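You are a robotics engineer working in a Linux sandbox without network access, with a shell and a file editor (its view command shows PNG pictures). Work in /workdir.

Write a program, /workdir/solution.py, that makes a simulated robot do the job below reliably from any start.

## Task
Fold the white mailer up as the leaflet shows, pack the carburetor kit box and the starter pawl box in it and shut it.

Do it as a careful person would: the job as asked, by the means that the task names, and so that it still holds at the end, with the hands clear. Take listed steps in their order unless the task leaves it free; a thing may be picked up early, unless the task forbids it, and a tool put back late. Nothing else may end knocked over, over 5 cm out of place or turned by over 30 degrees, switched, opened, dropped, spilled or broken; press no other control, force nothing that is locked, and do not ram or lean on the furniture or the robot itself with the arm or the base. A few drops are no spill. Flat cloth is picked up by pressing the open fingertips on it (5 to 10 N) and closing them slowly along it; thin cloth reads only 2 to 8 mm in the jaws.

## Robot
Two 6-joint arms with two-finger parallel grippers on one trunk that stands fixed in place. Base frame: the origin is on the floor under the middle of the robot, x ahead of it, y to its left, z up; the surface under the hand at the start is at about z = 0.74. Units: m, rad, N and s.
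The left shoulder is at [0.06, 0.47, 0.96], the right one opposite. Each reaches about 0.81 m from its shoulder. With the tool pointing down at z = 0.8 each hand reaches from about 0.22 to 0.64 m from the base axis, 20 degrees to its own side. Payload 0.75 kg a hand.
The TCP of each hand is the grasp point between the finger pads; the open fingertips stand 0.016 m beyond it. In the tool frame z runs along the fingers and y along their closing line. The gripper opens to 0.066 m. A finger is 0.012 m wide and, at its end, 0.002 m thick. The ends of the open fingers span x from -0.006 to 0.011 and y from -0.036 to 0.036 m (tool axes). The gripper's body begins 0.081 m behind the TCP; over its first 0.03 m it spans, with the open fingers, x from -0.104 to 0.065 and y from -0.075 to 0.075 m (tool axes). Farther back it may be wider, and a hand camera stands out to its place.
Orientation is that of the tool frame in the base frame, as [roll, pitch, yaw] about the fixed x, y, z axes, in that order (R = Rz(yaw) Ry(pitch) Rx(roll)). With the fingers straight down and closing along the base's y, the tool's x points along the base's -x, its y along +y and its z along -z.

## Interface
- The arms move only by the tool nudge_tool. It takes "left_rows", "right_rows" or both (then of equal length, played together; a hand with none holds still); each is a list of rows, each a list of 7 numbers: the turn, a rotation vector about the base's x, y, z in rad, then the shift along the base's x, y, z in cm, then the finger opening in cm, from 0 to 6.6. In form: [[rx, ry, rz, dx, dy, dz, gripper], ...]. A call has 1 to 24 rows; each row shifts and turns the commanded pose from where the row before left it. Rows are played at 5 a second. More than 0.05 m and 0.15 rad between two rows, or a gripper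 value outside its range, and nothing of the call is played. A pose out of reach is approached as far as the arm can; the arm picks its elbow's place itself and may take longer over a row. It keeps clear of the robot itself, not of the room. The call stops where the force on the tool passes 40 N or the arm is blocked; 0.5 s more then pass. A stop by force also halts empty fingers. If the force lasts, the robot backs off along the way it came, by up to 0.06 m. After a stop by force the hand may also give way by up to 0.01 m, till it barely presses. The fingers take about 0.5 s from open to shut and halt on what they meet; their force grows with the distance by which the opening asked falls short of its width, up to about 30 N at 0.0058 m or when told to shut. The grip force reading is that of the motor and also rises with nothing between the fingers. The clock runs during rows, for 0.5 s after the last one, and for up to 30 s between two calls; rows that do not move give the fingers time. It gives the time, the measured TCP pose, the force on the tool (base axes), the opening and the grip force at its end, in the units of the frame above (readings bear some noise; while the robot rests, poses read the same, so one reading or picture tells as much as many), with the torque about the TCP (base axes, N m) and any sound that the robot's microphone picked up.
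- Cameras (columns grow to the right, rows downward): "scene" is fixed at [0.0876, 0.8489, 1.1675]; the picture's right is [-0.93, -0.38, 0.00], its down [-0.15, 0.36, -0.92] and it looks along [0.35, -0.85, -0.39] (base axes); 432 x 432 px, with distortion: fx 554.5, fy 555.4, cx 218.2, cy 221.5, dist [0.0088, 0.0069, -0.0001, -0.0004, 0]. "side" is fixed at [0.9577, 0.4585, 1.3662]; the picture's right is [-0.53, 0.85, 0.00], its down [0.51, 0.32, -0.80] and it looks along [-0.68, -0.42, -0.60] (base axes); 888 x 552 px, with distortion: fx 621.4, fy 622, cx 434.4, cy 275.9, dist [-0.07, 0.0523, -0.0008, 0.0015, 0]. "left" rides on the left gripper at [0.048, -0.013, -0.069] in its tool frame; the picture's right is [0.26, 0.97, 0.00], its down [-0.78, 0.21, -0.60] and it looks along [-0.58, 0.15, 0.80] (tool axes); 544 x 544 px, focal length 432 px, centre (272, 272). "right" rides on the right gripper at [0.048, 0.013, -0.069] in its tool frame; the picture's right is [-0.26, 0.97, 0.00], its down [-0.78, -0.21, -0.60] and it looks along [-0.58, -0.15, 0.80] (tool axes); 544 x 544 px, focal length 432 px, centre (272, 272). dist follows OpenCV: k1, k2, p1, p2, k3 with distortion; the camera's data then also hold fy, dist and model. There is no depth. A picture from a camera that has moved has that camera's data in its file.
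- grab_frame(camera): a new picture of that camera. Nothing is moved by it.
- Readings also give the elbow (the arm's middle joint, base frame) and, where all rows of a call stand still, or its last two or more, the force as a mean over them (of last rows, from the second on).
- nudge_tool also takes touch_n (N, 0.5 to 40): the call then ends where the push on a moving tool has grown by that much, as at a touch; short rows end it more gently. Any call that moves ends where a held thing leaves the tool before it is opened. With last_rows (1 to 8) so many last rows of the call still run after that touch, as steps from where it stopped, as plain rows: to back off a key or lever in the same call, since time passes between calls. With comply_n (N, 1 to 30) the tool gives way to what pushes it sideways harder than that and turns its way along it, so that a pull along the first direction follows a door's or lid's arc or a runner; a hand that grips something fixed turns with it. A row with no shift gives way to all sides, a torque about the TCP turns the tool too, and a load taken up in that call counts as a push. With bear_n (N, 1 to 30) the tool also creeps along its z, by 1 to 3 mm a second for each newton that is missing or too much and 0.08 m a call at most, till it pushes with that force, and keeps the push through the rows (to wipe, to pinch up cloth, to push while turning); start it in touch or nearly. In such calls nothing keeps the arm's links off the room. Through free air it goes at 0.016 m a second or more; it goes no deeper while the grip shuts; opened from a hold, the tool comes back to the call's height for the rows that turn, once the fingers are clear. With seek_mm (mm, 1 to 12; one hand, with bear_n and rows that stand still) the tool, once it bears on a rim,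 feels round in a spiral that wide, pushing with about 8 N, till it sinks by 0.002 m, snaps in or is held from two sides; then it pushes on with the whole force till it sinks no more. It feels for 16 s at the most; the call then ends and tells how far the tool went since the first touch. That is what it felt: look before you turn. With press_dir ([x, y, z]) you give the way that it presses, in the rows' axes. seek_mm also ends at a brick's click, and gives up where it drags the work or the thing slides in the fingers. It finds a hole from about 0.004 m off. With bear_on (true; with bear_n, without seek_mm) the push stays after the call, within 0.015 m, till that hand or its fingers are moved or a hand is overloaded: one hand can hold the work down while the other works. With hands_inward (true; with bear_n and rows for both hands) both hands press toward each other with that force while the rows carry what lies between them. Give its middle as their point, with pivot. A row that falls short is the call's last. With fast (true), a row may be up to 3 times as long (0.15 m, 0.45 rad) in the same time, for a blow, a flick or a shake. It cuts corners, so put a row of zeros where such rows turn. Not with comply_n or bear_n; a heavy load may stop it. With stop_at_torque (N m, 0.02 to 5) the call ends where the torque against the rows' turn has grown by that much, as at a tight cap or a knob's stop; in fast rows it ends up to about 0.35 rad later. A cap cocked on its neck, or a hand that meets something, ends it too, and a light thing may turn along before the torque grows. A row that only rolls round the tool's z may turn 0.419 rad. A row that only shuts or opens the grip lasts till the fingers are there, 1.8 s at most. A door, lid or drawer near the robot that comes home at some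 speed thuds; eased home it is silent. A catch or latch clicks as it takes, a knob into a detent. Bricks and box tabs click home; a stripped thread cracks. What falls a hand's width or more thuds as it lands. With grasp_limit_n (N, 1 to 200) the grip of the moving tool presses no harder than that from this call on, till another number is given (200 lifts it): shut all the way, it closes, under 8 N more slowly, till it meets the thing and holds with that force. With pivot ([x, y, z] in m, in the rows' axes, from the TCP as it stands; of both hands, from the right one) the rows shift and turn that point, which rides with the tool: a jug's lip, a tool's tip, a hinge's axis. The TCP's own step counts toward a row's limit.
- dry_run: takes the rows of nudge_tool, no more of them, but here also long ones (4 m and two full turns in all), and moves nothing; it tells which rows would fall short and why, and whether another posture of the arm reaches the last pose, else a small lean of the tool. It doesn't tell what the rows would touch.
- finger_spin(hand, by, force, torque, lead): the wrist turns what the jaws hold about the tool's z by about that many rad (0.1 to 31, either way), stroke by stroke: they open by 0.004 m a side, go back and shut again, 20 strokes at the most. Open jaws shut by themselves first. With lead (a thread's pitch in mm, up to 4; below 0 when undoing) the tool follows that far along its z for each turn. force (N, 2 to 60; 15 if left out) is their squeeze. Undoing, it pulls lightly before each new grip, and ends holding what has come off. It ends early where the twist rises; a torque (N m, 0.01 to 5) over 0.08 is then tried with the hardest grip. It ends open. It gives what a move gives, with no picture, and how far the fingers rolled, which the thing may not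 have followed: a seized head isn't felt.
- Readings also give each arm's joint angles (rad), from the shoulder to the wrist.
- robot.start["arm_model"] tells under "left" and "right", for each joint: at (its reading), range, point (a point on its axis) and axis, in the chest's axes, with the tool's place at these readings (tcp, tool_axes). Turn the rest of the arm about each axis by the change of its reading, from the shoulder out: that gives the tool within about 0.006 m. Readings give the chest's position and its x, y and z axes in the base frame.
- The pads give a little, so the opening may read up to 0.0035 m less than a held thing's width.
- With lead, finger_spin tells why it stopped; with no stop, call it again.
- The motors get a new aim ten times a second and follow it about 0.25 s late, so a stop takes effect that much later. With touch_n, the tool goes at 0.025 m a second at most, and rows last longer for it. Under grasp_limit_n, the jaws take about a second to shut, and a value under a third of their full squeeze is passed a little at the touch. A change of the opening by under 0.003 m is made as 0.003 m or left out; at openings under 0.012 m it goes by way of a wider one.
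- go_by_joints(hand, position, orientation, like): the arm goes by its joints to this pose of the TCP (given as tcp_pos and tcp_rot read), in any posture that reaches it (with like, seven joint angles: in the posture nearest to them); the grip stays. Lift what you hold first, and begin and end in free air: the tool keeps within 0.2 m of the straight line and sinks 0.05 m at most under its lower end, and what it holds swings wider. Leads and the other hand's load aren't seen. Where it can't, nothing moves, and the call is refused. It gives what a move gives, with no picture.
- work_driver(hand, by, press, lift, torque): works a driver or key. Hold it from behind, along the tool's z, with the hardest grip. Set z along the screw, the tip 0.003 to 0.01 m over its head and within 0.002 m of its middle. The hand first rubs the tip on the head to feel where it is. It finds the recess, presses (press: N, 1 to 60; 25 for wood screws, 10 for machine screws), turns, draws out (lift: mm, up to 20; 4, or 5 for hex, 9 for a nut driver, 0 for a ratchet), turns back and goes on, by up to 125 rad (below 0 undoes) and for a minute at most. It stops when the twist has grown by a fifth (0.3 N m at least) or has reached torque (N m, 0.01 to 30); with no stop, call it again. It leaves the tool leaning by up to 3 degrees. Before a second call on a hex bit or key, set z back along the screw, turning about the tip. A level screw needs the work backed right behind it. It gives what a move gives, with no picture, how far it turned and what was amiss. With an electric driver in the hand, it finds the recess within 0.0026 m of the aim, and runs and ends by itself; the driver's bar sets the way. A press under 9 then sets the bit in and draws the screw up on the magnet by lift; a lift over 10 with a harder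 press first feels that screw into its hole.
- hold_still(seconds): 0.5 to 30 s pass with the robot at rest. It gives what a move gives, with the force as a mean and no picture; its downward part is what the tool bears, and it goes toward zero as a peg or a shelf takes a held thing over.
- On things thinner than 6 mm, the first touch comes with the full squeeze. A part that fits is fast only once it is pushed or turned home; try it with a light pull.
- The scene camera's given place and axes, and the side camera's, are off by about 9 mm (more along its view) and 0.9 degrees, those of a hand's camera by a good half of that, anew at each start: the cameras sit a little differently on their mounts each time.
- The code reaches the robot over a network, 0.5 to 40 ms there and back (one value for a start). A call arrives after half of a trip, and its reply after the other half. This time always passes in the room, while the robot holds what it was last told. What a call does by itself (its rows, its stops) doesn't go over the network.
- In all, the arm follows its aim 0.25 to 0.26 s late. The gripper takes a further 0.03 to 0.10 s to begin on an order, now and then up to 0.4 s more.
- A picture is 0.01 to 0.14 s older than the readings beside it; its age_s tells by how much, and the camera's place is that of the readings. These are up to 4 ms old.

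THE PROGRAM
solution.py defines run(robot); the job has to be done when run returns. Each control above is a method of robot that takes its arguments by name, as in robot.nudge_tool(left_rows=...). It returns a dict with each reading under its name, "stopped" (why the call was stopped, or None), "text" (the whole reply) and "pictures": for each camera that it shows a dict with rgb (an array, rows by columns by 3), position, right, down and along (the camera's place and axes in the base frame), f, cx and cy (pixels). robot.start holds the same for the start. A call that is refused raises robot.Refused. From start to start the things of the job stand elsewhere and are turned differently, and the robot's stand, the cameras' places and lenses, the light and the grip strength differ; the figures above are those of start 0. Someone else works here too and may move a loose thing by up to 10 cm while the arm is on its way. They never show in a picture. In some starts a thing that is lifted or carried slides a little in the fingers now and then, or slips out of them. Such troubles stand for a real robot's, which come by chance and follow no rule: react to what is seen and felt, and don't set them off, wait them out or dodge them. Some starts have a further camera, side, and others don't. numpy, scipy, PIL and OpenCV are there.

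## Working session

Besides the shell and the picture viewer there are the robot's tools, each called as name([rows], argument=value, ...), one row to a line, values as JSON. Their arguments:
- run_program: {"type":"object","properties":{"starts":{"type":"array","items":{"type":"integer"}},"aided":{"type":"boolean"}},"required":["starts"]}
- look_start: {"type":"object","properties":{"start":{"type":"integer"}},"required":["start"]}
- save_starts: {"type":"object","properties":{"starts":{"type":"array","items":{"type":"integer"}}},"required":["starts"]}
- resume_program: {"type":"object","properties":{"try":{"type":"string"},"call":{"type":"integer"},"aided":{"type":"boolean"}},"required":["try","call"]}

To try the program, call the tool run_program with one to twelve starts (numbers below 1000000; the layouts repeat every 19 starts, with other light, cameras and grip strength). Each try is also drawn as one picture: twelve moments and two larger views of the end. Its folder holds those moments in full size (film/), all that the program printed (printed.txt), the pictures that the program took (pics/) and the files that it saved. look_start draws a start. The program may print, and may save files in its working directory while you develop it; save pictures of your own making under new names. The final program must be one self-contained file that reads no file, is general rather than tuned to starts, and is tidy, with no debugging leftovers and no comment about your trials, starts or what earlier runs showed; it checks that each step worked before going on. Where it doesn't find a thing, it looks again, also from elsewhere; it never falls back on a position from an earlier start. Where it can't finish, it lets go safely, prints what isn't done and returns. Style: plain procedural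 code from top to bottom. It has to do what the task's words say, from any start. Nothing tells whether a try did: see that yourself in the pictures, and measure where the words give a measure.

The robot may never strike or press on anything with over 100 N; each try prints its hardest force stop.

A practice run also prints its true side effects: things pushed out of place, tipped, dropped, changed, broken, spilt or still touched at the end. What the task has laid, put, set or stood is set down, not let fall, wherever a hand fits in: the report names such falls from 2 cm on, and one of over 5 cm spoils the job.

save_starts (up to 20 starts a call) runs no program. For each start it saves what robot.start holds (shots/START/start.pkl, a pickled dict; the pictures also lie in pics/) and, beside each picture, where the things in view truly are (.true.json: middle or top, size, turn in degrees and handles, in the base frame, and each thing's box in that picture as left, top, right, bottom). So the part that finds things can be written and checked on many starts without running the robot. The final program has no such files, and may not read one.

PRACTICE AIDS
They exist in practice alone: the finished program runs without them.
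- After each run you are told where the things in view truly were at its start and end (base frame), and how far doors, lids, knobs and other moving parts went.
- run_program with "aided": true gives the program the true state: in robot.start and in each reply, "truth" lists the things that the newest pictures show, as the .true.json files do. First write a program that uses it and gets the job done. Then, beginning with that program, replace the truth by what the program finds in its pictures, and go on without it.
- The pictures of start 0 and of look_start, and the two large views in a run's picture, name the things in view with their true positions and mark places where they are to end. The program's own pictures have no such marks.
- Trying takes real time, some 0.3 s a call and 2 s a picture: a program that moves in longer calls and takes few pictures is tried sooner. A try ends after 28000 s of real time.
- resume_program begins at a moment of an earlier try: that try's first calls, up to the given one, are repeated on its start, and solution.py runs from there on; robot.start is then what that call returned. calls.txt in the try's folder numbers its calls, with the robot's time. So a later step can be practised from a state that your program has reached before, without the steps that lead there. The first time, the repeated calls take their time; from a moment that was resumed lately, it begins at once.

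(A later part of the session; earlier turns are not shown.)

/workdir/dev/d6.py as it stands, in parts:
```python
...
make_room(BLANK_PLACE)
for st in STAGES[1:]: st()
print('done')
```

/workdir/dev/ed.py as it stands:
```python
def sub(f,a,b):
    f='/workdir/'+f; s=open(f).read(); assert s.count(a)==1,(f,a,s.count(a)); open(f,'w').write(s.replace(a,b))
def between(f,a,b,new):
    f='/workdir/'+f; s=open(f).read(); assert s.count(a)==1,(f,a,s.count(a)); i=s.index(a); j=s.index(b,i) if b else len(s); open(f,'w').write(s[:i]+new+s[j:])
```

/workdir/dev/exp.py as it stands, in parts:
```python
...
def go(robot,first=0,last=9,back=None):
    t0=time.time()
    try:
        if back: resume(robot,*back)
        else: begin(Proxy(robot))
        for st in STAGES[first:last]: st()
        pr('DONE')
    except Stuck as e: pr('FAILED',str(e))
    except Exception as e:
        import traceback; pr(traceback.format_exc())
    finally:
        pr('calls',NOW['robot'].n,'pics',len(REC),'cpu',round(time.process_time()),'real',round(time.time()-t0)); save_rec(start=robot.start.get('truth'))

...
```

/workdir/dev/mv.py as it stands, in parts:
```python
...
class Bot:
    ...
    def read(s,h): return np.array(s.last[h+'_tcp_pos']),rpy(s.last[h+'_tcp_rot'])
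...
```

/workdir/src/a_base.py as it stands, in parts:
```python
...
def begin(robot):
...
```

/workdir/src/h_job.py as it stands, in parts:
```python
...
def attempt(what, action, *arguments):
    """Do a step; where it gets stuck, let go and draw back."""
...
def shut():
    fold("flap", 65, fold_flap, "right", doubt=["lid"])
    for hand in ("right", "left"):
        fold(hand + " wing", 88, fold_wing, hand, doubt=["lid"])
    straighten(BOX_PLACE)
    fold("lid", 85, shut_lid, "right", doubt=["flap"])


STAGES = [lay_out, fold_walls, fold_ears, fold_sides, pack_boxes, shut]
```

```bash
cd /workdir/dev; cat > /tmp/e.py <<'E'
from ed import *
between('src/h_job.py','STAGES = [',None,'''STAGES = {"laying the blank out": lay_out, "raising the front and back walls": fold_walls, "folding the ears in": fold_ears,
          "locking the side walls": fold_sides, "packing the two boxes": pack_boxes, "shutting the lid": shut}


def run(robot):
    begin(robot)
    left = list(STAGES)
    try:
        while left:
            STAGES[left[0]]()
            left.pop(0)
        print("The mailer is folded, packed and shut.")
    except Stuck as trouble:
        print("Stopped: %s. Not done: %s." % (trouble, "; ".join(left)))
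        attempt("let go", retreat)
    attempt("draw the hands back", park, *SIDE)
''')
sub('dev/exp.py','for st in STAGES[first:last]: st()','for st in list(STAGES.values())[first:last]: st()')
sub('dev/d6.py','STAGES[1:]','list(STAGES.values())[1:]')
E
PYTHONPATH=. python /tmp/e.py; cat > build.py <<'E'
import glob,re,subprocess
s=''.join(open(f).read() for f in sorted(glob.glob('/workdir/src/[a-y]_*.py')))
s=''.join(l for l in s.splitlines(True) if not re.match(r'\s*trace\(',l))
assert 'trace' not in s
open('/workdir/solution.py','w').write(s); compile(s,'s','exec'); print(len(s.splitlines()))
E
cat > brief.sh <<'E'
#!/bin/bash
# usage: brief.sh run-prefix : the unusual lines of the log
for d in /workdir/runs/$1*/; do echo "== $(basename $d) $(grep -c STEP $d/log.txt) steps: $(grep STEP $d/log.txt | sed -E "s/.*STEP', '([^']*)'.*/\1/; s/(fold|slide|set|pack) the //; s/right /R/; s/left /L/; s/ between.*//; s/mailer //; s/ kit box| pawl box//; s/back ear/BE/; s/front ear/FE/" | uniq -c | awk '{c=$1; $1=""; printf "%s%s,", $0, (c>1?"x"c:"")}')"; grep -E "STUCK|FAILED|DONE|STOPPED|REACH|REFUSED|rror|File|ERR [A-Za-z]|'fit', 0.(06|13)" $d/log.txt | sed -E 's/ [LR][FB]E=(9[6-9]|10[0-2])\b//g; s/ [LR][IOT]=(8[6-9]|9[0-3])\b//g; s/ [LR][FB]E=(89|90)\b//g; s/ (front|back)=(89|90)\b//g; s/ lid=[0-6]\.[0-9]//; s/ \|d .*//; s/np.float64//g' | uniq | cut -c1-170; done
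E
cat ../solution.py
```

```text
import sys
sys.path.insert(0,'/workdir/dev')
from exp import *
def run(robot):
    go(robot)
```

run_program(starts=[1,2,4,8,18,5], aided=true)

```text
start 1: the program ran to its end; ended at 1405 s after 755 calls; force stops 0; side effects: none; picture: runs/059_start1/film.png
truly, at the start (base frame, m): white mailer middle [0.363, -0.087, 0.741], turned -108.0 degrees; carburetor kit box middle [0.431, 0.238, 0.749], turned 173.0 degrees; white mailer inside top [0.366, -0.088, 0.743], turned -108.0 degrees; starter pawl box middle [0.581, -0.306, 0.75], turned -151.0 degrees; white mailer left inner wall middle [0.423, 0.101, 0.741], turned to -0.0 degrees (shut 90.0, open 0.0); white mailer right back ear middle [0.41, -0.215, 0.741], turned to 0.0 degrees (shut 90.0, open 0.0); white mailer left wall top middle [0.412, 0.066, 0.741], turned to -0.0 degrees (shut 90.0, open 0.0); white mailer right lid wing middle [0.493, -0.236, 0.741], turned to 0.0 degrees (shut 90.0, open 0.0); white mailer left outer wall middle [0.4, 0.03, 0.741], turned to -0.0 degrees (shut 90.0, open 0.0); white mailer right outer wall middle [0.325, -0.204, 0.741], turned to -0.0 degrees (shut 90.0, open 0.0); white mailer right wall top middle [0.314, -0.24, 0.741], turned to -0.0 degrees (shut 90.0, open 0.0); white mailer left front ear middle [0.315, 0.041, 0.741], turned to -0.0 degrees (shut 90.0, open 0.0); white mailer back wall middle [0.445, -0.113, 0.741], turned to -0.0 degrees (shut 90.0, open 0.0); white mailer right inner wall middle [0.302, -0.275, 0.741], turned to -0.0 degrees (shut 90.0, open 0.0); white mailer lid middle [0.525, -0.139, 0.741], turned to -0.0 degrees (shut 90.0, open 0.0); white mailer left back ear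 middle [0.476, -0.01, 0.741], turned to 0.0 degrees (shut 90.0, open 0.0)
truly, at the end (base frame, m): white mailer middle [0.359, -0.006, 0.741], turned -90.0 degrees; white mailer left wall top middle [0.358, 0.079, 0.81], turned to 93.9 degrees (shut 90.0, open 0.0); white mailer right wall top middle [0.36, -0.092, 0.811], turned to 88.0 degrees (shut 90.0, open 0.0); white mailer left front ear middle [0.329, 0.079, 0.775], turned to 89.5 degrees (shut 90.0, open 0.0); white mailer right front ear middle [0.33, -0.092, 0.775], turned to 89.5 degrees (shut 90.0, open 0.0); white mailer left outer wall middle [0.358, 0.082, 0.776], turned to 89.6 degrees (shut 90.0, open 0.0); white mailer left lid wing middle [0.361, 0.067, 0.783], turned to 98.9 degrees (shut 90.0, open 0.0); white mailer left inner wall middle [0.359, 0.075, 0.776], turned to 85.5 degrees (shut 90.0, open 0.0); white mailer right lid wing middle [0.362, -0.079, 0.783], turned to 99.3 degrees (shut 90.0, open 0.0); white mailer right outer wall middle [0.36, -0.095, 0.776], turned to 89.6 degrees (shut 90.0, open 0.0); white mailer right inner wall middle [0.36, -0.088, 0.777], turned to 91.4 degrees (shut 90.0, open 0.0); white mailer lid middle [0.359, -0.006, 0.808], turned to 91.3 degrees (shut 90.0, open 0.0); white mailer front wall middle [0.307, -0.007, 0.776], turned to 89.3 degrees (shut 90.0, open 0.0); white mailer tuck flap middle [0.31, -0.007, 0.775], turned to 88.3 degrees (shut 90.0, open 0.0); white mailer back wall middle [0.41, -0.006, 0.776], turned to 91.1 degrees (shut 90.0, open 0.0)
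truly, parts that move: white mailer left inner wall turns from 90 (shut) to 0 (open) degrees: -0 at the start, -0 to 110 on the way, 85.5 at the end; white mailer right back ear turns from 90 (shut) to 0 (open) degrees: 0 at the start, -69.4 to 172 on the way, 89.5 at the end; white mailer left wall top turns from 90 (shut) to 0 (open) degrees: -0 at the start, -0 to 99 on the way, 93.9 at the end; white mailer right lid wing turns from 90 (shut) to 0 (open) degrees: 0 at the start, -19.8 to 172 on the way, 99.3 at the end; white mailer left outer wall turns from 90 (shut) to 0 (open) degrees: -0 at the start, -9.5 to 90.4 on the way, 89.6 at the end; white mailer right outer wall turns from 90 (shut) to 0 (open) degrees: -0 at the start, -5.6 to 90.6 on the way, 89.6 at the end; white mailer right wall top turns from 90 (shut) to 0 (open) degrees: -0 at the start, -0 to 98.8 on the way, 88 at the end; white mailer left front ear turns from 90 (shut) to 0 (open) degrees: -0 at the start, -45.6 to 172 on the way, 89.5 at the end

start 2: the program ran to its end; ended at 1410 s after 774 calls; force stops 0; side effects: none; picture: runs/059_start2/film.png
truly, at the start (base frame, m): white mailer middle [0.374, 0.073, 0.741], turned -55.0 degrees; carburetor kit box middle [0.294, 0.374, 0.749], turned -50.0 degrees; white mailer inside top [0.377, 0.075, 0.743], turned -55.0 degrees; starter pawl box middle [0.336, -0.328, 0.75], turned 4.0 degrees; white mailer left back ear middle [0.38, 0.21, 0.741], turned to 0.0 degrees (shut 90.0, open 0.0); white mailer left outer wall middle [0.303, 0.173, 0.741], turned to -0.0 degrees (shut 90.0, open 0.0); white mailer left wall top middle [0.281, 0.204, 0.741], turned to -0.0 degrees (shut 90.0, open 0.0);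 white mailer right front ear middle [0.367, -0.064, 0.741], turned to -0.0 degrees (shut 90.0, open 0.0); white mailer back wall middle [0.444, 0.123, 0.741], turned to -0.0 degrees (shut 90.0, open 0.0); white mailer left lid wing middle [0.453, 0.255, 0.741], turned to 0.0 degrees (shut 90.0, open 0.0); white mailer left inner wall middle [0.259, 0.234, 0.741], turned to -0.0 degrees (shut 90.0, open 0.0); white mailer lid middle [0.513, 0.172, 0.741], turned to -0.0 degrees (shut 90.0, open 0.0); white mailer left front ear middle [0.242, 0.112, 0.741], turned to -0.0 degrees (shut 90.0, open 0.0); white mailer right outer wall middle [0.445, -0.027, 0.741], turned to -0.0 degrees (shut 90.0, open 0.0); white mailer front wall middle [0.304, 0.024, 0.741], turned to 0.0 degrees (shut 90.0, open 0.0); white mailer right wall top middle [0.467, -0.058, 0.741], turned to -0.0 degrees (shut 90.0, open 0.0)
truly, at the end (base frame, m): white mailer left wall top middle [0.358, 0.07, 0.81], turned to 94.6 degrees (shut 90.0, open 0.0); white mailer right wall top middle [0.361, -0.1, 0.81], turned to 90.8 degrees (shut 90.0, open 0.0); white mailer right front ear middle [0.332, -0.1, 0.775], turned to 89.6 degrees (shut 90.0, open 0.0); white mailer left front ear middle [0.329, 0.07, 0.775], turned to 89.8 degrees (shut 90.0, open 0.0); white mailer left lid wing middle [0.36, 0.058, 0.784], turned to 98.9 degrees (shut 90.0, open 0.0); white mailer left outer wall middle [0.358, 0.074, 0.776], turned to 89.6 degrees (shut 90.0, open 0.0); white mailer right lid wing middle [0.362, -0.088, 0.784], turned to 98.5 degrees (shut 90.0, open 0.0); white mailer right outer wall middle [0.361, -0.104, 0.776], turned to 89.6 degrees (shut 90.0, open 0.0); white mailer left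 inner wall middle [0.359, 0.066, 0.776], turned to 84.8 degrees (shut 90.0, open 0.0); white mailer right inner wall middle [0.361, -0.096, 0.777], turned to 88.6 degrees (shut 90.0, open 0.0); white mailer lid middle [0.36, -0.015, 0.809], turned to 90.7 degrees (shut 90.0, open 0.0); white mailer front wall middle [0.308, -0.016, 0.776], turned to 89.2 degrees (shut 90.0, open 0.0); white mailer tuck flap middle [0.311, -0.016, 0.776], turned to 88.9 degrees (shut 90.0, open 0.0); white mailer back wall middle [0.41, -0.014, 0.776], turned to 91.1 degrees (shut 90.0, open 0.0)
truly, parts that move: white mailer left back ear turns from 90 (shut) to 0 (open) degrees: 0 at the start, -66.1 to 172 on the way, 89.5 at the end; white mailer left outer wall turns from 90 (shut) to 0 (open) degrees: -0 at the start, -4.7 to 90.6 on the way, 89.6 at the end; white mailer left wall top turns from 90 (shut) to 0 (open) degrees: -0 at the start, -0 to 99.1 on the way, 94.6 at the end; white mailer right front ear turns from 90 (shut) to 0 (open) degrees: -0 at the start, -54.8 to 172 on the way, 89.6 at the end; white mailer back wall turns from 90 (shut) to 0 (open) degrees: -0 at the start, -0 to 159.1 on the way, 91.1 at the end; white mailer left lid wing turns from 90 (shut) to 0 (open) degrees: 0 at the start, 0 to 172 on the way, 98.9 at the end; white mailer left inner wall turns from 90 (shut) to 0 (open) degrees: -0 at the start, -0 to 110.3 on the way, 84.8 at the end; white mailer lid turns from 90 (shut) to 0 (open) degrees: -0 at the start, -1.5 to 91.5 on the way, 90.7 at the end

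start 4: the program ran to its end; ended at 1492 s after 812 calls; force stops 1, the hardest at 40 N; side effects: none; picture: runs/059_start4/film.png
truly, at the start (base frame, m): white mailer middle [0.271, -0.044, 0.741], turned -69.0 degrees; carburetor kit box middle [0.366, 0.217, 0.749], turned -21.0 degrees; white mailer inside top [0.275, -0.043, 0.743], turned -69.0 degrees; starter pawl box middle [0.389, -0.343, 0.75], turned 124.0 degrees; white mailer right inner wall middle [0.343, -0.228, 0.741], turned to -0.0 degrees (shut 90.0, open 0.0); white mailer right wall top middle [0.33, -0.194, 0.741], turned to -0.0 degrees (shut 90.0, open 0.0); white mailer left back ear middle [0.311, 0.087, 0.741], turned to 0.0 degrees (shut 90.0, open 0.0); white mailer left lid wing middle [0.392, 0.113, 0.741], turned to 0.0 degrees (shut 90.0, open 0.0); white mailer back wall middle [0.352, -0.013, 0.741], turned to -0.0 degrees (shut 90.0, open 0.0); white mailer right outer wall middle [0.316, -0.159, 0.741], turned to -0.0 degrees (shut 90.0, open 0.0); white mailer lid middle [0.43, 0.018, 0.741], turned to -0.0 degrees (shut 90.0, open 0.0); white mailer left outer wall middle [0.227, 0.07, 0.741], turned to -0.0 degrees (shut 90.0, open 0.0); white mailer right back ear middle [0.389, -0.114, 0.741], turned to 0.0 degrees (shut 90.0, open 0.0); white mailer right front ear middle [0.232, -0.175, 0.741], turned to -0.0 degrees (shut 90.0, open 0.0); white mailer left wall top middle [0.213, 0.106, 0.741], turned to -0.0 degrees (shut 90.0, open 0.0); white mailer tuck flap middle [0.505, 0.047, 0.741], turned to -0.0 degrees (shut 90.0, open 0.0)
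truly, at the end (base frame, m): white mailer middle [0.357, -0.011, 0.741], turned -89.0 degrees; white mailer right wall top middle [0.359, -0.096, 0.81], turned to 94.1 degrees (shut 90.0, open 0.0); white mailer right front ear middle [0.329, -0.097, 0.775], turned to 89.5 degrees (shut 90.0, open 0.0); white mailer left wall top middle [0.355, 0.074, 0.81], turned to 94.6 degrees (shut 90.0, open 0.0); white mailer right lid wing middle [0.36, -0.084, 0.783], turned to 98.4 degrees (shut 90.0, open 0.0); white mailer right outer wall middle [0.359, -0.099, 0.776], turned to 89.6 degrees (shut 90.0, open 0.0); white mailer right inner wall middle [0.358, -0.092, 0.776], turned to 85.2 degrees (shut 90.0, open 0.0); white mailer lid middle [0.357, -0.011, 0.808], turned to 91.4 degrees (shut 90.0, open 0.0); white mailer left front ear middle [0.326, 0.073, 0.775], turned to 89.5 degrees (shut 90.0, open 0.0); white mailer front wall middle [0.305, -0.012, 0.776], turned to 89.3 degrees (shut 90.0, open 0.0); white mailer left outer wall middle [0.355, 0.078, 0.776], turned to 89.6 degrees (shut 90.0, open 0.0); white mailer left lid wing middle [0.357, 0.062, 0.783], turned to 98.7 degrees (shut 90.0, open 0.0); white mailer tuck flap middle [0.308, -0.012, 0.775], turned to 88.2 degrees (shut 90.0, open 0.0); white mailer left inner wall middle [0.355, 0.07, 0.776], turned to 84.7 degrees (shut 90.0, open 0.0); white mailer back wall middle [0.407, -0.01, 0.776], turned to 91.1 degrees (shut 90.0, open 0.0); leaflet middle [0.68, -0.17, 0.873], turned -90.0 degrees
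truly, parts that move: white mailer right inner wall turns from 90 (shut) to 0 (open) degrees: -0 at the start, -0 to 110.5 on the way, 85.2 at the end; white mailer right wall top turns from 90 (shut) to 0 (open) degrees: -0 at the start, -0 to 98.4 on the way, 94.1 at the end; white mailer left back ear turns from 90 (shut) to 0 (open) degrees: 0 at the start, -61.9 to 172 on the way, 89.5 at the end; white mailer left lid wing turns from 90 (shut) to 0 (open) degrees: 0 at the start, 0 to 172 on the way, 98.7 at the end; white mailer back wall turns from 90 (shut) to 0 (open) degrees: -0 at the start, -0 to 157.8 on the way, 91.1 at the end; white mailer right outer wall turns from 90 (shut) to 0 (open) degrees: -0 at the start, -16.7 to 90.7 on the way, 89.6 at the end; white mailer lid turns from 90 (shut) to 0 (open) degrees: -0 at the start, -1.7 to 91.5 on the way, 91.4 at the end; white mailer left outer wall turns from 90 (shut) to 0 (open) degrees: -0 at the start, -10.7 to 90.4 on the way, 89.6 at the end

start 8: the program ran to its end; ended at 1474 s after 810 calls; force stops 1, the hardest at 40 N; side effects: none; picture: runs/059_start8/film.png
truly, at the start (base frame, m): white mailer middle [0.337, 0.106, 0.741], turned -97.0 degrees; carburetor kit box middle [0.318, 0.437, 0.749], turned -125.0 degrees; white mailer inside top [0.341, 0.105, 0.743], turned -97.0 degrees; starter pawl box middle [0.359, -0.214, 0.75], turned 37.0 degrees; white mailer right outer wall middle [0.322, -0.016, 0.741], turned to -0.0 degrees (shut 90.0, open 0.0); white mailer right front ear middle [0.24, 0.01, 0.741], turned to -0.0 degrees (shut 90.0, open 0.0); white mailer right wall top middle [0.317, -0.054, 0.741], turned to -0.0 degrees (shut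 90.0, open 0.0); white mailer right inner wall middle [0.312, -0.09, 0.741], turned to -0.0 degrees (shut 90.0, open 0.0); white mailer front wall middle [0.252, 0.117, 0.741], turned to 0.0 degrees (shut 90.0, open 0.0); white mailer right back ear middle [0.407, -0.011, 0.741], turned to 0.0 degrees (shut 90.0, open 0.0); white mailer back wall middle [0.423, 0.095, 0.741], turned to -0.0 degrees (shut 90.0, open 0.0); white mailer left inner wall middle [0.362, 0.302, 0.741], turned to -0.0 degrees (shut 90.0, open 0.0); white mailer right lid wing middle [0.493, -0.017, 0.741], turned to 0.0 degrees (shut 90.0, open 0.0); white mailer left wall top middle [0.357, 0.266, 0.741], turned to -0.0 degrees (shut 90.0, open 0.0); white mailer left front ear middle [0.267, 0.223, 0.741], turned to -0.0 degrees (shut 90.0, open 0.0); white mailer left outer wall middle [0.352, 0.228, 0.741], turned to -0.0 degrees (shut 90.0, open 0.0)
truly, at the end (base frame, m): white mailer right wall top middle [0.348, -0.087, 0.811], turned to 88.9 degrees (shut 90.0, open 0.0); white mailer left wall top middle [0.351, 0.084, 0.811], turned to 89.0 degrees (shut 90.0, open 0.0); white mailer right front ear middle [0.319, -0.086, 0.775], turned to 89.5 degrees (shut 90.0, open 0.0); white mailer left front ear middle [0.322, 0.084, 0.775], turned to 89.5 degrees (shut 90.0, open 0.0); white mailer right lid wing middle [0.35, -0.075, 0.783], turned to 98.6 degrees (shut 90.0, open 0.0); white mailer right outer wall middle [0.348, -0.09, 0.776], turned to 89.6 degrees (shut 90.0, open 0.0); white mailer right inner wall middle [0.348, -0.083, 0.777], turned to 90.5 degrees (shut 90.0, open 0.0); white mailer left lid wing middle [0.352, 0.072, 0.783], turned to 98.7 degrees (shut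 90.0, open 0.0); white mailer left outer wall middle [0.351, 0.087, 0.776], turned to 89.6 degrees (shut 90.0, open 0.0); white mailer left inner wall middle [0.351, 0.08, 0.777], turned to 90.4 degrees (shut 90.0, open 0.0); white mailer lid middle [0.35, -0.001, 0.808], turned to 91.4 degrees (shut 90.0, open 0.0); white mailer front wall middle [0.297, -0.001, 0.776], turned to 89.3 degrees (shut 90.0, open 0.0); white mailer tuck flap middle [0.3, -0.001, 0.775], turned to 88.3 degrees (shut 90.0, open 0.0); white mailer back wall middle [0.4, -0.002, 0.776], turned to 91.1 degrees (shut 90.0, open 0.0)
truly, parts that move: white mailer right outer wall turns from 90 (shut) to 0 (open) degrees: -0 at the start, -5.5 to 90.6 on the way, 89.6 at the end; white mailer right front ear turns from 90 (shut) to 0 (open) degrees: -0 at the start, -47.1 to 172 on the way, 89.5 at the end; white mailer right wall top turns from 90 (shut) to 0 (open) degrees: -0 at the start, -0 to 98.2 on the way, 88.9 at the end; white mailer right inner wall turns from 90 (shut) to 0 (open) degrees: -0 at the start, -0 to 111.3 on the way, 90.5 at the end; white mailer front wall turns from 90 (shut) to 0 (open) degrees: 0 at the start, 0 to 153.8 on the way, 89.3 at the end; white mailer right back ear turns from 90 (shut) to 0 (open) degrees: 0 at the start, -68.8 to 172 on the way, 89.5 at the end; white mailer back wall turns from 90 (shut) to 0 (open) degrees: -0 at the start, -0 to 159.8 on the way, 91.1 at the end; white mailer left inner wall turns from 90 (shut) to 0 (open) degrees: -0 at the start, -0 to 111.7 on the way, 90.4 at the end

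start 18: the program ran to its end; ended at 1483 s after 812 calls; force stops 0; side effects: none; picture: runs/059_start18/film.png
truly, at the start (base frame, m): white mailer middle [0.419, -0.001, 0.741], turned 139.0 degrees; carburetor kit box middle [0.368, 0.304, 0.749], turned -136.0 degrees; white mailer inside top [0.416, -0.005, 0.743], turned 139.0 degrees; starter pawl box middle [0.395, -0.408, 0.75], turned -46.0 degrees; white mailer left lid wing middle [0.385, -0.197, 0.741], turned to 0.0 degrees (shut 90.0, open 0.0); white mailer lid middle [0.307, -0.131, 0.741], turned to -0.0 degrees (shut 90.0, open 0.0); white mailer left back ear middle [0.445, -0.136, 0.741], turned to 0.0 degrees (shut 90.0, open 0.0); white mailer tuck flap middle [0.255, -0.192, 0.741], turned to -0.0 degrees (shut 90.0, open 0.0); white mailer right wall top middle [0.297, 0.104, 0.741], turned to -0.0 degrees (shut 90.0, open 0.0); white mailer right outer wall middle [0.326, 0.079, 0.741], turned to -0.0 degrees (shut 90.0, open 0.0); white mailer right inner wall middle [0.269, 0.128, 0.741], turned to -0.0 degrees (shut 90.0, open 0.0); white mailer right front ear middle [0.393, 0.133, 0.741], turned to -0.0 degrees (shut 90.0, open 0.0); white mailer back wall middle [0.363, -0.067, 0.741], turned to -0.0 degrees (shut 90.0, open 0.0); white mailer right back ear middle [0.282, 0.005, 0.741], turned to 0.0 degrees (shut 90.0, open 0.0); white mailer left outer wall middle [0.512, -0.082, 0.741], turned to -0.0 degrees (shut 90.0, open 0.0); white mailer right lid wing middle [0.23, -0.063, 0.741], turned to 0.0 degrees (shut 90.0, open 0.0)
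truly, at the end (base frame, m): white mailer right wall top middle [0.363, -0.083, 0.81], turned to 91.0 degrees (shut 90.0, open 0.0); white mailer left wall top middle [0.358, 0.087, 0.81], turned to 94.7 degrees (shut 90.0, open 0.0); white mailer right front ear middle [0.334, -0.084, 0.775], turned to 89.5 degrees (shut 90.0, open 0.0); white mailer right lid wing middle [0.364, -0.071, 0.783], turned to 99.1 degrees (shut 90.0, open 0.0); white mailer right outer wall middle [0.363, -0.087, 0.776], turned to 89.6 degrees (shut 90.0, open 0.0); white mailer right inner wall middle [0.363, -0.08, 0.777], turned to 88.4 degrees (shut 90.0, open 0.0); white mailer left front ear middle [0.329, 0.086, 0.775], turned to 89.5 degrees (shut 90.0, open 0.0); white mailer lid middle [0.36, 0.002, 0.808], turned to 91.3 degrees (shut 90.0, open 0.0); white mailer left outer wall middle [0.358, 0.09, 0.776], turned to 89.6 degrees (shut 90.0, open 0.0); white mailer left lid wing middle [0.36, 0.075, 0.783], turned to 98.7 degrees (shut 90.0, open 0.0); white mailer left inner wall middle [0.358, 0.083, 0.776], turned to 84.7 degrees (shut 90.0, open 0.0); white mailer front wall middle [0.308, 0.0, 0.776], turned to 89.3 degrees (shut 90.0, open 0.0); white mailer tuck flap middle [0.311, 0.0, 0.775], turned to 88.3 degrees (shut 90.0, open 0.0); white mailer back wall middle [0.411, 0.003, 0.776], turned to 91.1 degrees (shut 90.0, open 0.0)
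truly, parts that move: white mailer left lid wing turns from 90 (shut) to 0 (open) degrees: 0 at the start, 0 to 172 on the way, 98.7 at the end; white mailer lid turns from 90 (shut) to 0 (open) degrees: -0 at the start, -1.2 to 91.5 on the way, 91.3 at the end; white mailer left back ear turns from 90 (shut) to 0 (open) degrees: 0 at the start, -66.2 to 172 on the way, 89.5 at the end; white mailer tuck flap turns from 90 (shut) to 0 (open) degrees: -0 at the start, -0 to 146.8 on the way, 88.3 at the end; white mailer right wall top turns from 90 (shut) to 0 (open) degrees: -0 at the start, -0 to 98.7 on the way, 91 at the end; white mailer right outer wall turns from 90 (shut) to 0 (open) degrees: -0 at the start, -5.9 to 90.6 on the way, 89.6 at the end; white mailer right inner wall turns from 90 (shut) to 0 (open) degrees: -0 at the start, -0 to 111.5 on the way, 88.4 at the end; white mailer right front ear turns from 90 (shut) to 0 (open) degrees: -0 at the start, -58.6 to 172 on the way, 89.5 at the end

start 5: the program ran to its end; ended at 1807 s after 963 calls; force stops 3, the hardest at 64 N; side effects: none; picture: runs/059_start5/film.png
truly, at the start (base frame, m): white mailer middle [0.426, 0.198, 0.741], turned 147.0 degrees; carburetor kit box middle [0.282, 0.423, 0.749], turned -74.0 degrees; white mailer inside top [0.424, 0.195, 0.743], turned 147.0 degrees; starter pawl box middle [0.509, -0.082, 0.75], turned 118.0 degrees; white mailer tuck flap middle [0.288, -0.012, 0.741], turned to -0.0 degrees (shut 90.0, open 0.0); white mailer lid middle [0.332, 0.056, 0.741], turned to -0.0 degrees (shut 90.0, open 0.0); white mailer right lid wing middle [0.247, 0.112, 0.741], turned to 0.0 degrees (shut 90.0, open 0.0); white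 mailer left lid wing middle [0.418, 0.0, 0.741], turned to 0.0 degrees (shut 90.0, open 0.0); white mailer back wall middle [0.379, 0.126, 0.741], turned to -0.0 degrees (shut 90.0, open 0.0); white mailer right back ear middle [0.289, 0.187, 0.741], turned to 0.0 degrees (shut 90.0, open 0.0); white mailer left back ear middle [0.47, 0.069, 0.741], turned to 0.0 degrees (shut 90.0, open 0.0); white mailer right front ear middle [0.382, 0.328, 0.741], turned to -0.0 degrees (shut 90.0, open 0.0); white mailer right outer wall middle [0.323, 0.266, 0.741], turned to -0.0 degrees (shut 90.0, open 0.0); white mailer right wall top middle [0.291, 0.287, 0.741], turned to -0.0 degrees (shut 90.0, open 0.0); white mailer right inner wall middle [0.26, 0.307, 0.741], turned to -0.0 degrees (shut 90.0, open 0.0); white mailer front wall middle [0.473, 0.27, 0.741], turned to 0.0 degrees (shut 90.0, open 0.0)
truly, at the end (base frame, m): white mailer middle [0.35, -0.003, 0.741], turned -90.0 degrees; white mailer right wall top middle [0.35, -0.089, 0.81], turned to 91.3 degrees (shut 90.0, open 0.0); white mailer left wall top middle [0.349, 0.082, 0.81], turned to 93.9 degrees (shut 90.0, open 0.0); white mailer right front ear middle [0.321, -0.089, 0.775], turned to 89.5 degrees (shut 90.0, open 0.0); white mailer left front ear middle [0.32, 0.082, 0.775], turned to 89.5 degrees (shut 90.0, open 0.0); white mailer right outer wall middle [0.35, -0.092, 0.776], turned to 89.6 degrees (shut 90.0, open 0.0); white mailer right lid wing middle [0.352, -0.077, 0.783], turned to 98.2 degrees (shut 90.0, open 0.0); white mailer right inner wall middle [0.35, -0.085, 0.777], turned to 88.1 degrees (shut 90.0, open 0.0); white mailer left outer wall middle [0.349, 0.085, 0.776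], turned to 89.6 degrees (shut 90.0, open 0.0); white mailer left lid wing middle [0.351, 0.07, 0.783], turned to 99.2 degrees (shut 90.0, open 0.0); white mailer left inner wall middle [0.349, 0.078, 0.776], turned to 85.5 degrees (shut 90.0, open 0.0); white mailer lid middle [0.35, -0.003, 0.808], turned to 91.4 degrees (shut 90.0, open 0.0); white mailer front wall middle [0.298, -0.004, 0.776], turned to 89.3 degrees (shut 90.0, open 0.0); white mailer tuck flap middle [0.301, -0.004, 0.775], turned to 88.3 degrees (shut 90.0, open 0.0); white mailer back wall middle [0.4, -0.003, 0.776], turned to 91.1 degrees (shut 90.0, open 0.0)
truly, parts that move: white mailer tuck flap turns from 90 (shut) to 0 (open) degrees: -0 at the start, -2.6 to 145 on the way, 88.3 at the end; white mailer lid turns from 90 (shut) to 0 (open) degrees: -0 at the start, -1.4 to 91.5 on the way, 91.4 at the end; white mailer right lid wing turns from 90 (shut) to 0 (open) degrees: 0 at the start, -24.3 to 172 on the way, 98.2 at the end; white mailer left lid wing turns from 90 (shut) to 0 (open) degrees: 0 at the start, 0 to 172 on the way, 99.2 at the end; white mailer back wall turns from 90 (shut) to 0 (open) degrees: -0 at the start, -0 to 157.6 on the way, 91.1 at the end; white mailer right back ear turns from 90 (shut) to 0 (open) degrees: 0 at the start, -61.8 to 172 on the way, 89.5 at the end; white mailer left back ear turns from 90 (shut) to 0 (open) degrees: 0 at the start, -61.6 to 172 on the way, 89.5 at the end; white mailer right front ear turns from 90 (shut) to 0 (open) degrees: -0 at the start, -42.6 to 172 on the way, 89.5 at the end
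While trying to set the starter pawl box aside: the right hand was stopped on its way.
```

```bash
cd /workdir; bash dev/brief.sh 059
```

```text
== 059_start1 23 steps:  carburetor aside, blankx2, backx2, frontx2, straight, RBE, RFE, LBE, LFE, straight, Routerx2, Louterx2, carburetor, starter, flap, Rwing, Lwing, lid,
LOOK 755 [360, -3, -89] moved [-9, -4, -1] back=92 lid=90 flap=85 LW=100 RW=115 ERR RW+16[-1, 1, -1]
DONE
== 059_start18 26 steps:  carburetor aside, blankx5, backx2, frontx2, straight, RBE, RFE, LBE, LFE, straight, Routerx2, Louterx2, carburetor, starter, flap, Rwing, Lwing, lid,
  ('fit', 0.06, (0.69)) 
  ('fit', 0.06, (0.67)) 
  ('fit', 0.06, (0.71)) 
LOOK 192 [368, -1, 255] moved [12, 9, -9] RT=8 RI=-8 ERR RI-8[0, -1, 0]
LOOK 273 [366, 0, 257] moved [2, 2, 1] back=41 RBE=17 RT=8 RI=-9 ERR RI-9[-1, 0, 1]
LOOK 812 [358, -2, 271] moved [-9, -6, -1] back=91 lid=90 flap=86 LW=101 RW=116 ERR RW+17[-1, 0, 1]
DONE
== 059_start2 24 steps:  carburetor aside, starter aside, blankx2, backx2, frontx2, straight, RBE, RFE, LBE, LFE, straight, Routerx2, Louterx2, carburetor, starter, flap, Rwing, Lwing, lid,
LOOK 434 [384, 0, -91] moved [0, -2, -1] front=86 back=91 LI=8 ERR LI+8[0, 0, 0]
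LOOK 447 [362, 1, -90] moved [2, 1, 0] front=86 back=91 LI=8 ERR LI+8[0, 0, 0]
LOOK 473 [365, 1, -90] moved [3, 1, 0] back=88 LI=9 RO=49 RT=37 ERR RT+8 LI+9[0, 0, 0]
LOOK 510 [365, 2, -90] moved [1, 1, 0] LI=9 ERR LI+9[0, 0, 0]
STOPPED stopped in row 3 (left hand): the held thing left the tool; the commanded pose is now the measured o
REACH left hand out of reach, approached as fa
LOOK 591 [364, -3, -89] moved [-1, -5, 1] ERR LT+9 LI-9[0, 0, 0]
LOOK 625 [364, -3, -89] moved [0, 0, 0] ERR LT+9 LI-8[0, 0, 0]
LOOK 658 [364, -4, -89] moved [-1, -1, 0] ERR LT+9 LI-8[1, 0, 0]
LOOK 684 [364, -3, -88] moved [1, 1, 1] flap=78 RW=-7 ERR LT+9 LI-8[0, 0, 0]
LOOK 712 [365, -4, -88] moved [1, 0, 0] flap=79 RW=99 ERR LT+9 LI-8[0, -1, 0]
LOOK 740 [365, -4, -86] moved [0, 0, 2] flap=79 LW=100 RW=99 ERR LT+8 LI-8[0, 0, 0]
STOPPED stopped in row 4 (right hand): the held thing left the tool; the commanded pose is now the measured 
LOOK 774 [358, -17, -89] moved [-7, -13, -3] back=91 lid=90 flap=86 LW=117 RW=113 ERR LW+18 RW+15[0, 0, 0]
DONE
== 059_start4 26 steps:  carburetor aside, starter aside, blank, backx2, blankx2, back, frontx2, straight, RBE, RFE, LBE, LFE, straight, Routerx2, Louterx2, carburetor, starter, flap, Rwing, Lwing, lid,
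  ('fit', 0.06, (0.65)) 
REACH left hand out of reach, approached as fa
STOPPED stopped in row 10 (right hand): the force on the tool passed its limit at 40 N (the readings are fro
LOOK 183 [294, 22, -98] moved [6, 18, 8] RBE=35 ERR front+2[0, 0, -1]
REACH left hand out of reach, approached as fa
STOPPED stopped in row 3 (right hand): the held thing left the tool; the commanded pose is now the measured 
LOOK 812 [354, -7, -88] moved [-5, -10, 0] back=91 lid=91 flap=85 LW=100 RW=115 ERR RW+16[0, 0, 0]
DONE
== 059_start5 31 steps:  starter asidex2, blankx4, starter aside, backx3, blank, back, frontx2, straight, RBEx2, RFE, LBE, LFE, straight, Routerx2, Louterx2, carburetor, starter, flap, Rwing, Lwing, lid,
STOPPED stopped in row 22 (right hand): the held thing left the tool; the commanded pose is now the measured
  ('STUCK', 'the right hand was stopped on its way') 
REACH right hand out of reach, approached as f
  ('fit', 0.06, (0.19)) 
  ('fit', 0.13, (0.57)) 
  ('fit', 0.06, (0.68)) 
LOOK 137 [336, 96, 193] moved [6, 12, -16] RT=80 ERR RT+80[0, 1, 0]
  ('fit', 0.06, (0.62)) 
  ('fit', 0.06, (0.65)) 
REACH left hand out of reach, approached as fa
STOPPED stopped in row 3 (right hand): the force on the tool passed its limit at 64 N (the readings are from
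STOPPED stopped in row 3 (right hand): the force on the tool passed its limit at 49 N (the readings are from
REACH left hand out of reach, approached as fa
STOPPED stopped in row 10 (right hand): the force on the tool passed its limit at 40 N (the readings are fro
LOOK 320 [272, 30, 269] moved [-3, 22, 11] front=52 RBE=31 ERR front+51[0, 0, 0]
REACH left hand out of reach, approached as fa
LOOK 348 [268, 37, 269] moved [-3, 6, 1] front=58 back=39 RBE=31 ERR front+57[1, -1, 0]
LOOK 602 [377, 1, 268] moved [-2, -2, 1] front=85 back=93 LFE=-15 RI=9 ERR RI+8[0, 0, 0]
LOOK 630 [376, -1, 268] moved [-1, -2, 0] front=88 back=93 RI=10 ERR RI+9[0, 0, 0]
LOOK 643 [360, 1, 270] moved [0, 1, 0] front=87 back=92 RI=11 ERR RI+10[0, 0, -1]
DONE
== 059_start8 26 steps:  starter aside, blankx2, back, blankx2, back, frontx2, straight, RBE, RFE, LBE, LFE, straight, Routerx2, Louterx2, carburetor, starter, flap, Rwing, Lwing, straight, lid,
STOPPED stopped in row 2 (left hand): the force on the tool passed its limit at 40 N (the readings are from 
LOOK 417 [387, 15, -92] moved [-1, 4, 1] front=88 LFE=-20 LBE=-33 RT=-7 RI=10 ERR RT-8 RI+9[-1, 0, 0]
LOOK 448 [386, 12, -92] moved [-1, -3, 0] front=88 back=93 LFE=-20 RT=-8 RI=11 ERR RT-9[-1, 1, 0]
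REACH left hand out of reach, approached as fa
DONE
```

```bash
cd /workdir; ls; wc -l src/*.py; cat dev/build.py; cat dev/brief.sh dev/part.sh; ls runs | tail -20
```

```text
bak
dev
pics
runs
shots
solution.py
src
start0
  258 src/a_base.py
  109 src/b_model.py
  118 src/b_route.py
  234 src/c_see.py
  143 src/d_cal.py
  361 src/e_look.py
  422 src/f_fold.py
  242 src/g_pack.py
  118 src/h_job.py
 2005 total
import glob,re,subprocess
s=''.join(open(f).read() for f in sorted(glob.glob('/workdir/src/[a-y]_*.py')))
s=''.join(l for l in s.splitlines(True) if not re.match(r'\s*trace\(',l))
assert 'trace' not in s
open('/workdir/solution.py','w').write(s); compile(s,'s','exec'); print(len(s.splitlines()))
#!/bin/bash
# usage: brief.sh run-prefix : the unusual lines of the log
for d in /workdir/runs/$1*/; do echo "== $(basename $d) $(grep -c STEP $d/log.txt) steps: $(grep STEP $d/log.txt | sed -E "s/.*STEP', '([^']*)'.*/\1/; s/(fold|slide|set|pack) the //; s/right /R/; s/left /L/; s/ between.*//; s/mailer //; s/ kit box| pawl box//; s/back ear/BE/; s/front ear/FE/" | uniq -c | awk '{c=$1; $1=""; printf "%s%s,", $0, (c>1?"x"c:"")}')"; grep -E "STUCK|FAILED|DONE|STOPPED|REACH|REFUSED|rror|File|ERR [A-Za-z]|'fit', 0.(06|13)" $d/log.txt | sed -E 's/ [LR][FB]E=(9[6-9]|10[0-2])\b//g; s/ [LR][IOT]=(8[6-9]|9[0-3])\b//g; s/ [LR][FB]E=(89|90)\b//g; s/ (front|back)=(89|90)\b//g; s/ lid=[0-6]\.[0-9]//; s/ \|d .*//; s/np.float64//g' | uniq | cut -c1-170; done
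#!/bin/bash
# usage: part.sh run "from pattern" nlines
cat /workdir/runs/$1*/log.txt | grep -m1 -A$3 -E "$2" | sed -E 's/ [LR][FB]E=(9[7-9]|10[01])\b//g; s/ [LR][IOT]=(8[5-9]|9[0-4])\b//g; s/ [LR][FB]E=(89|90)\b//g; s/ (front|back)=(89|90)\b//g; s/ lid=[0-6]\.[0-9]//; s/ \|d -?0 -?[01] [12] -?0 t0//; s/np.float64//g; s/ [LR]W=9[89]//g'
054_start7
055_start0
055_start12
055_start14
055_start5
055_start9
056_start0
056_start12
056_start14
056_start3
056_start5
056_start9
057_start5
058_start1
059_start1
059_start18
059_start2
059_start4
059_start5
059_start8
```

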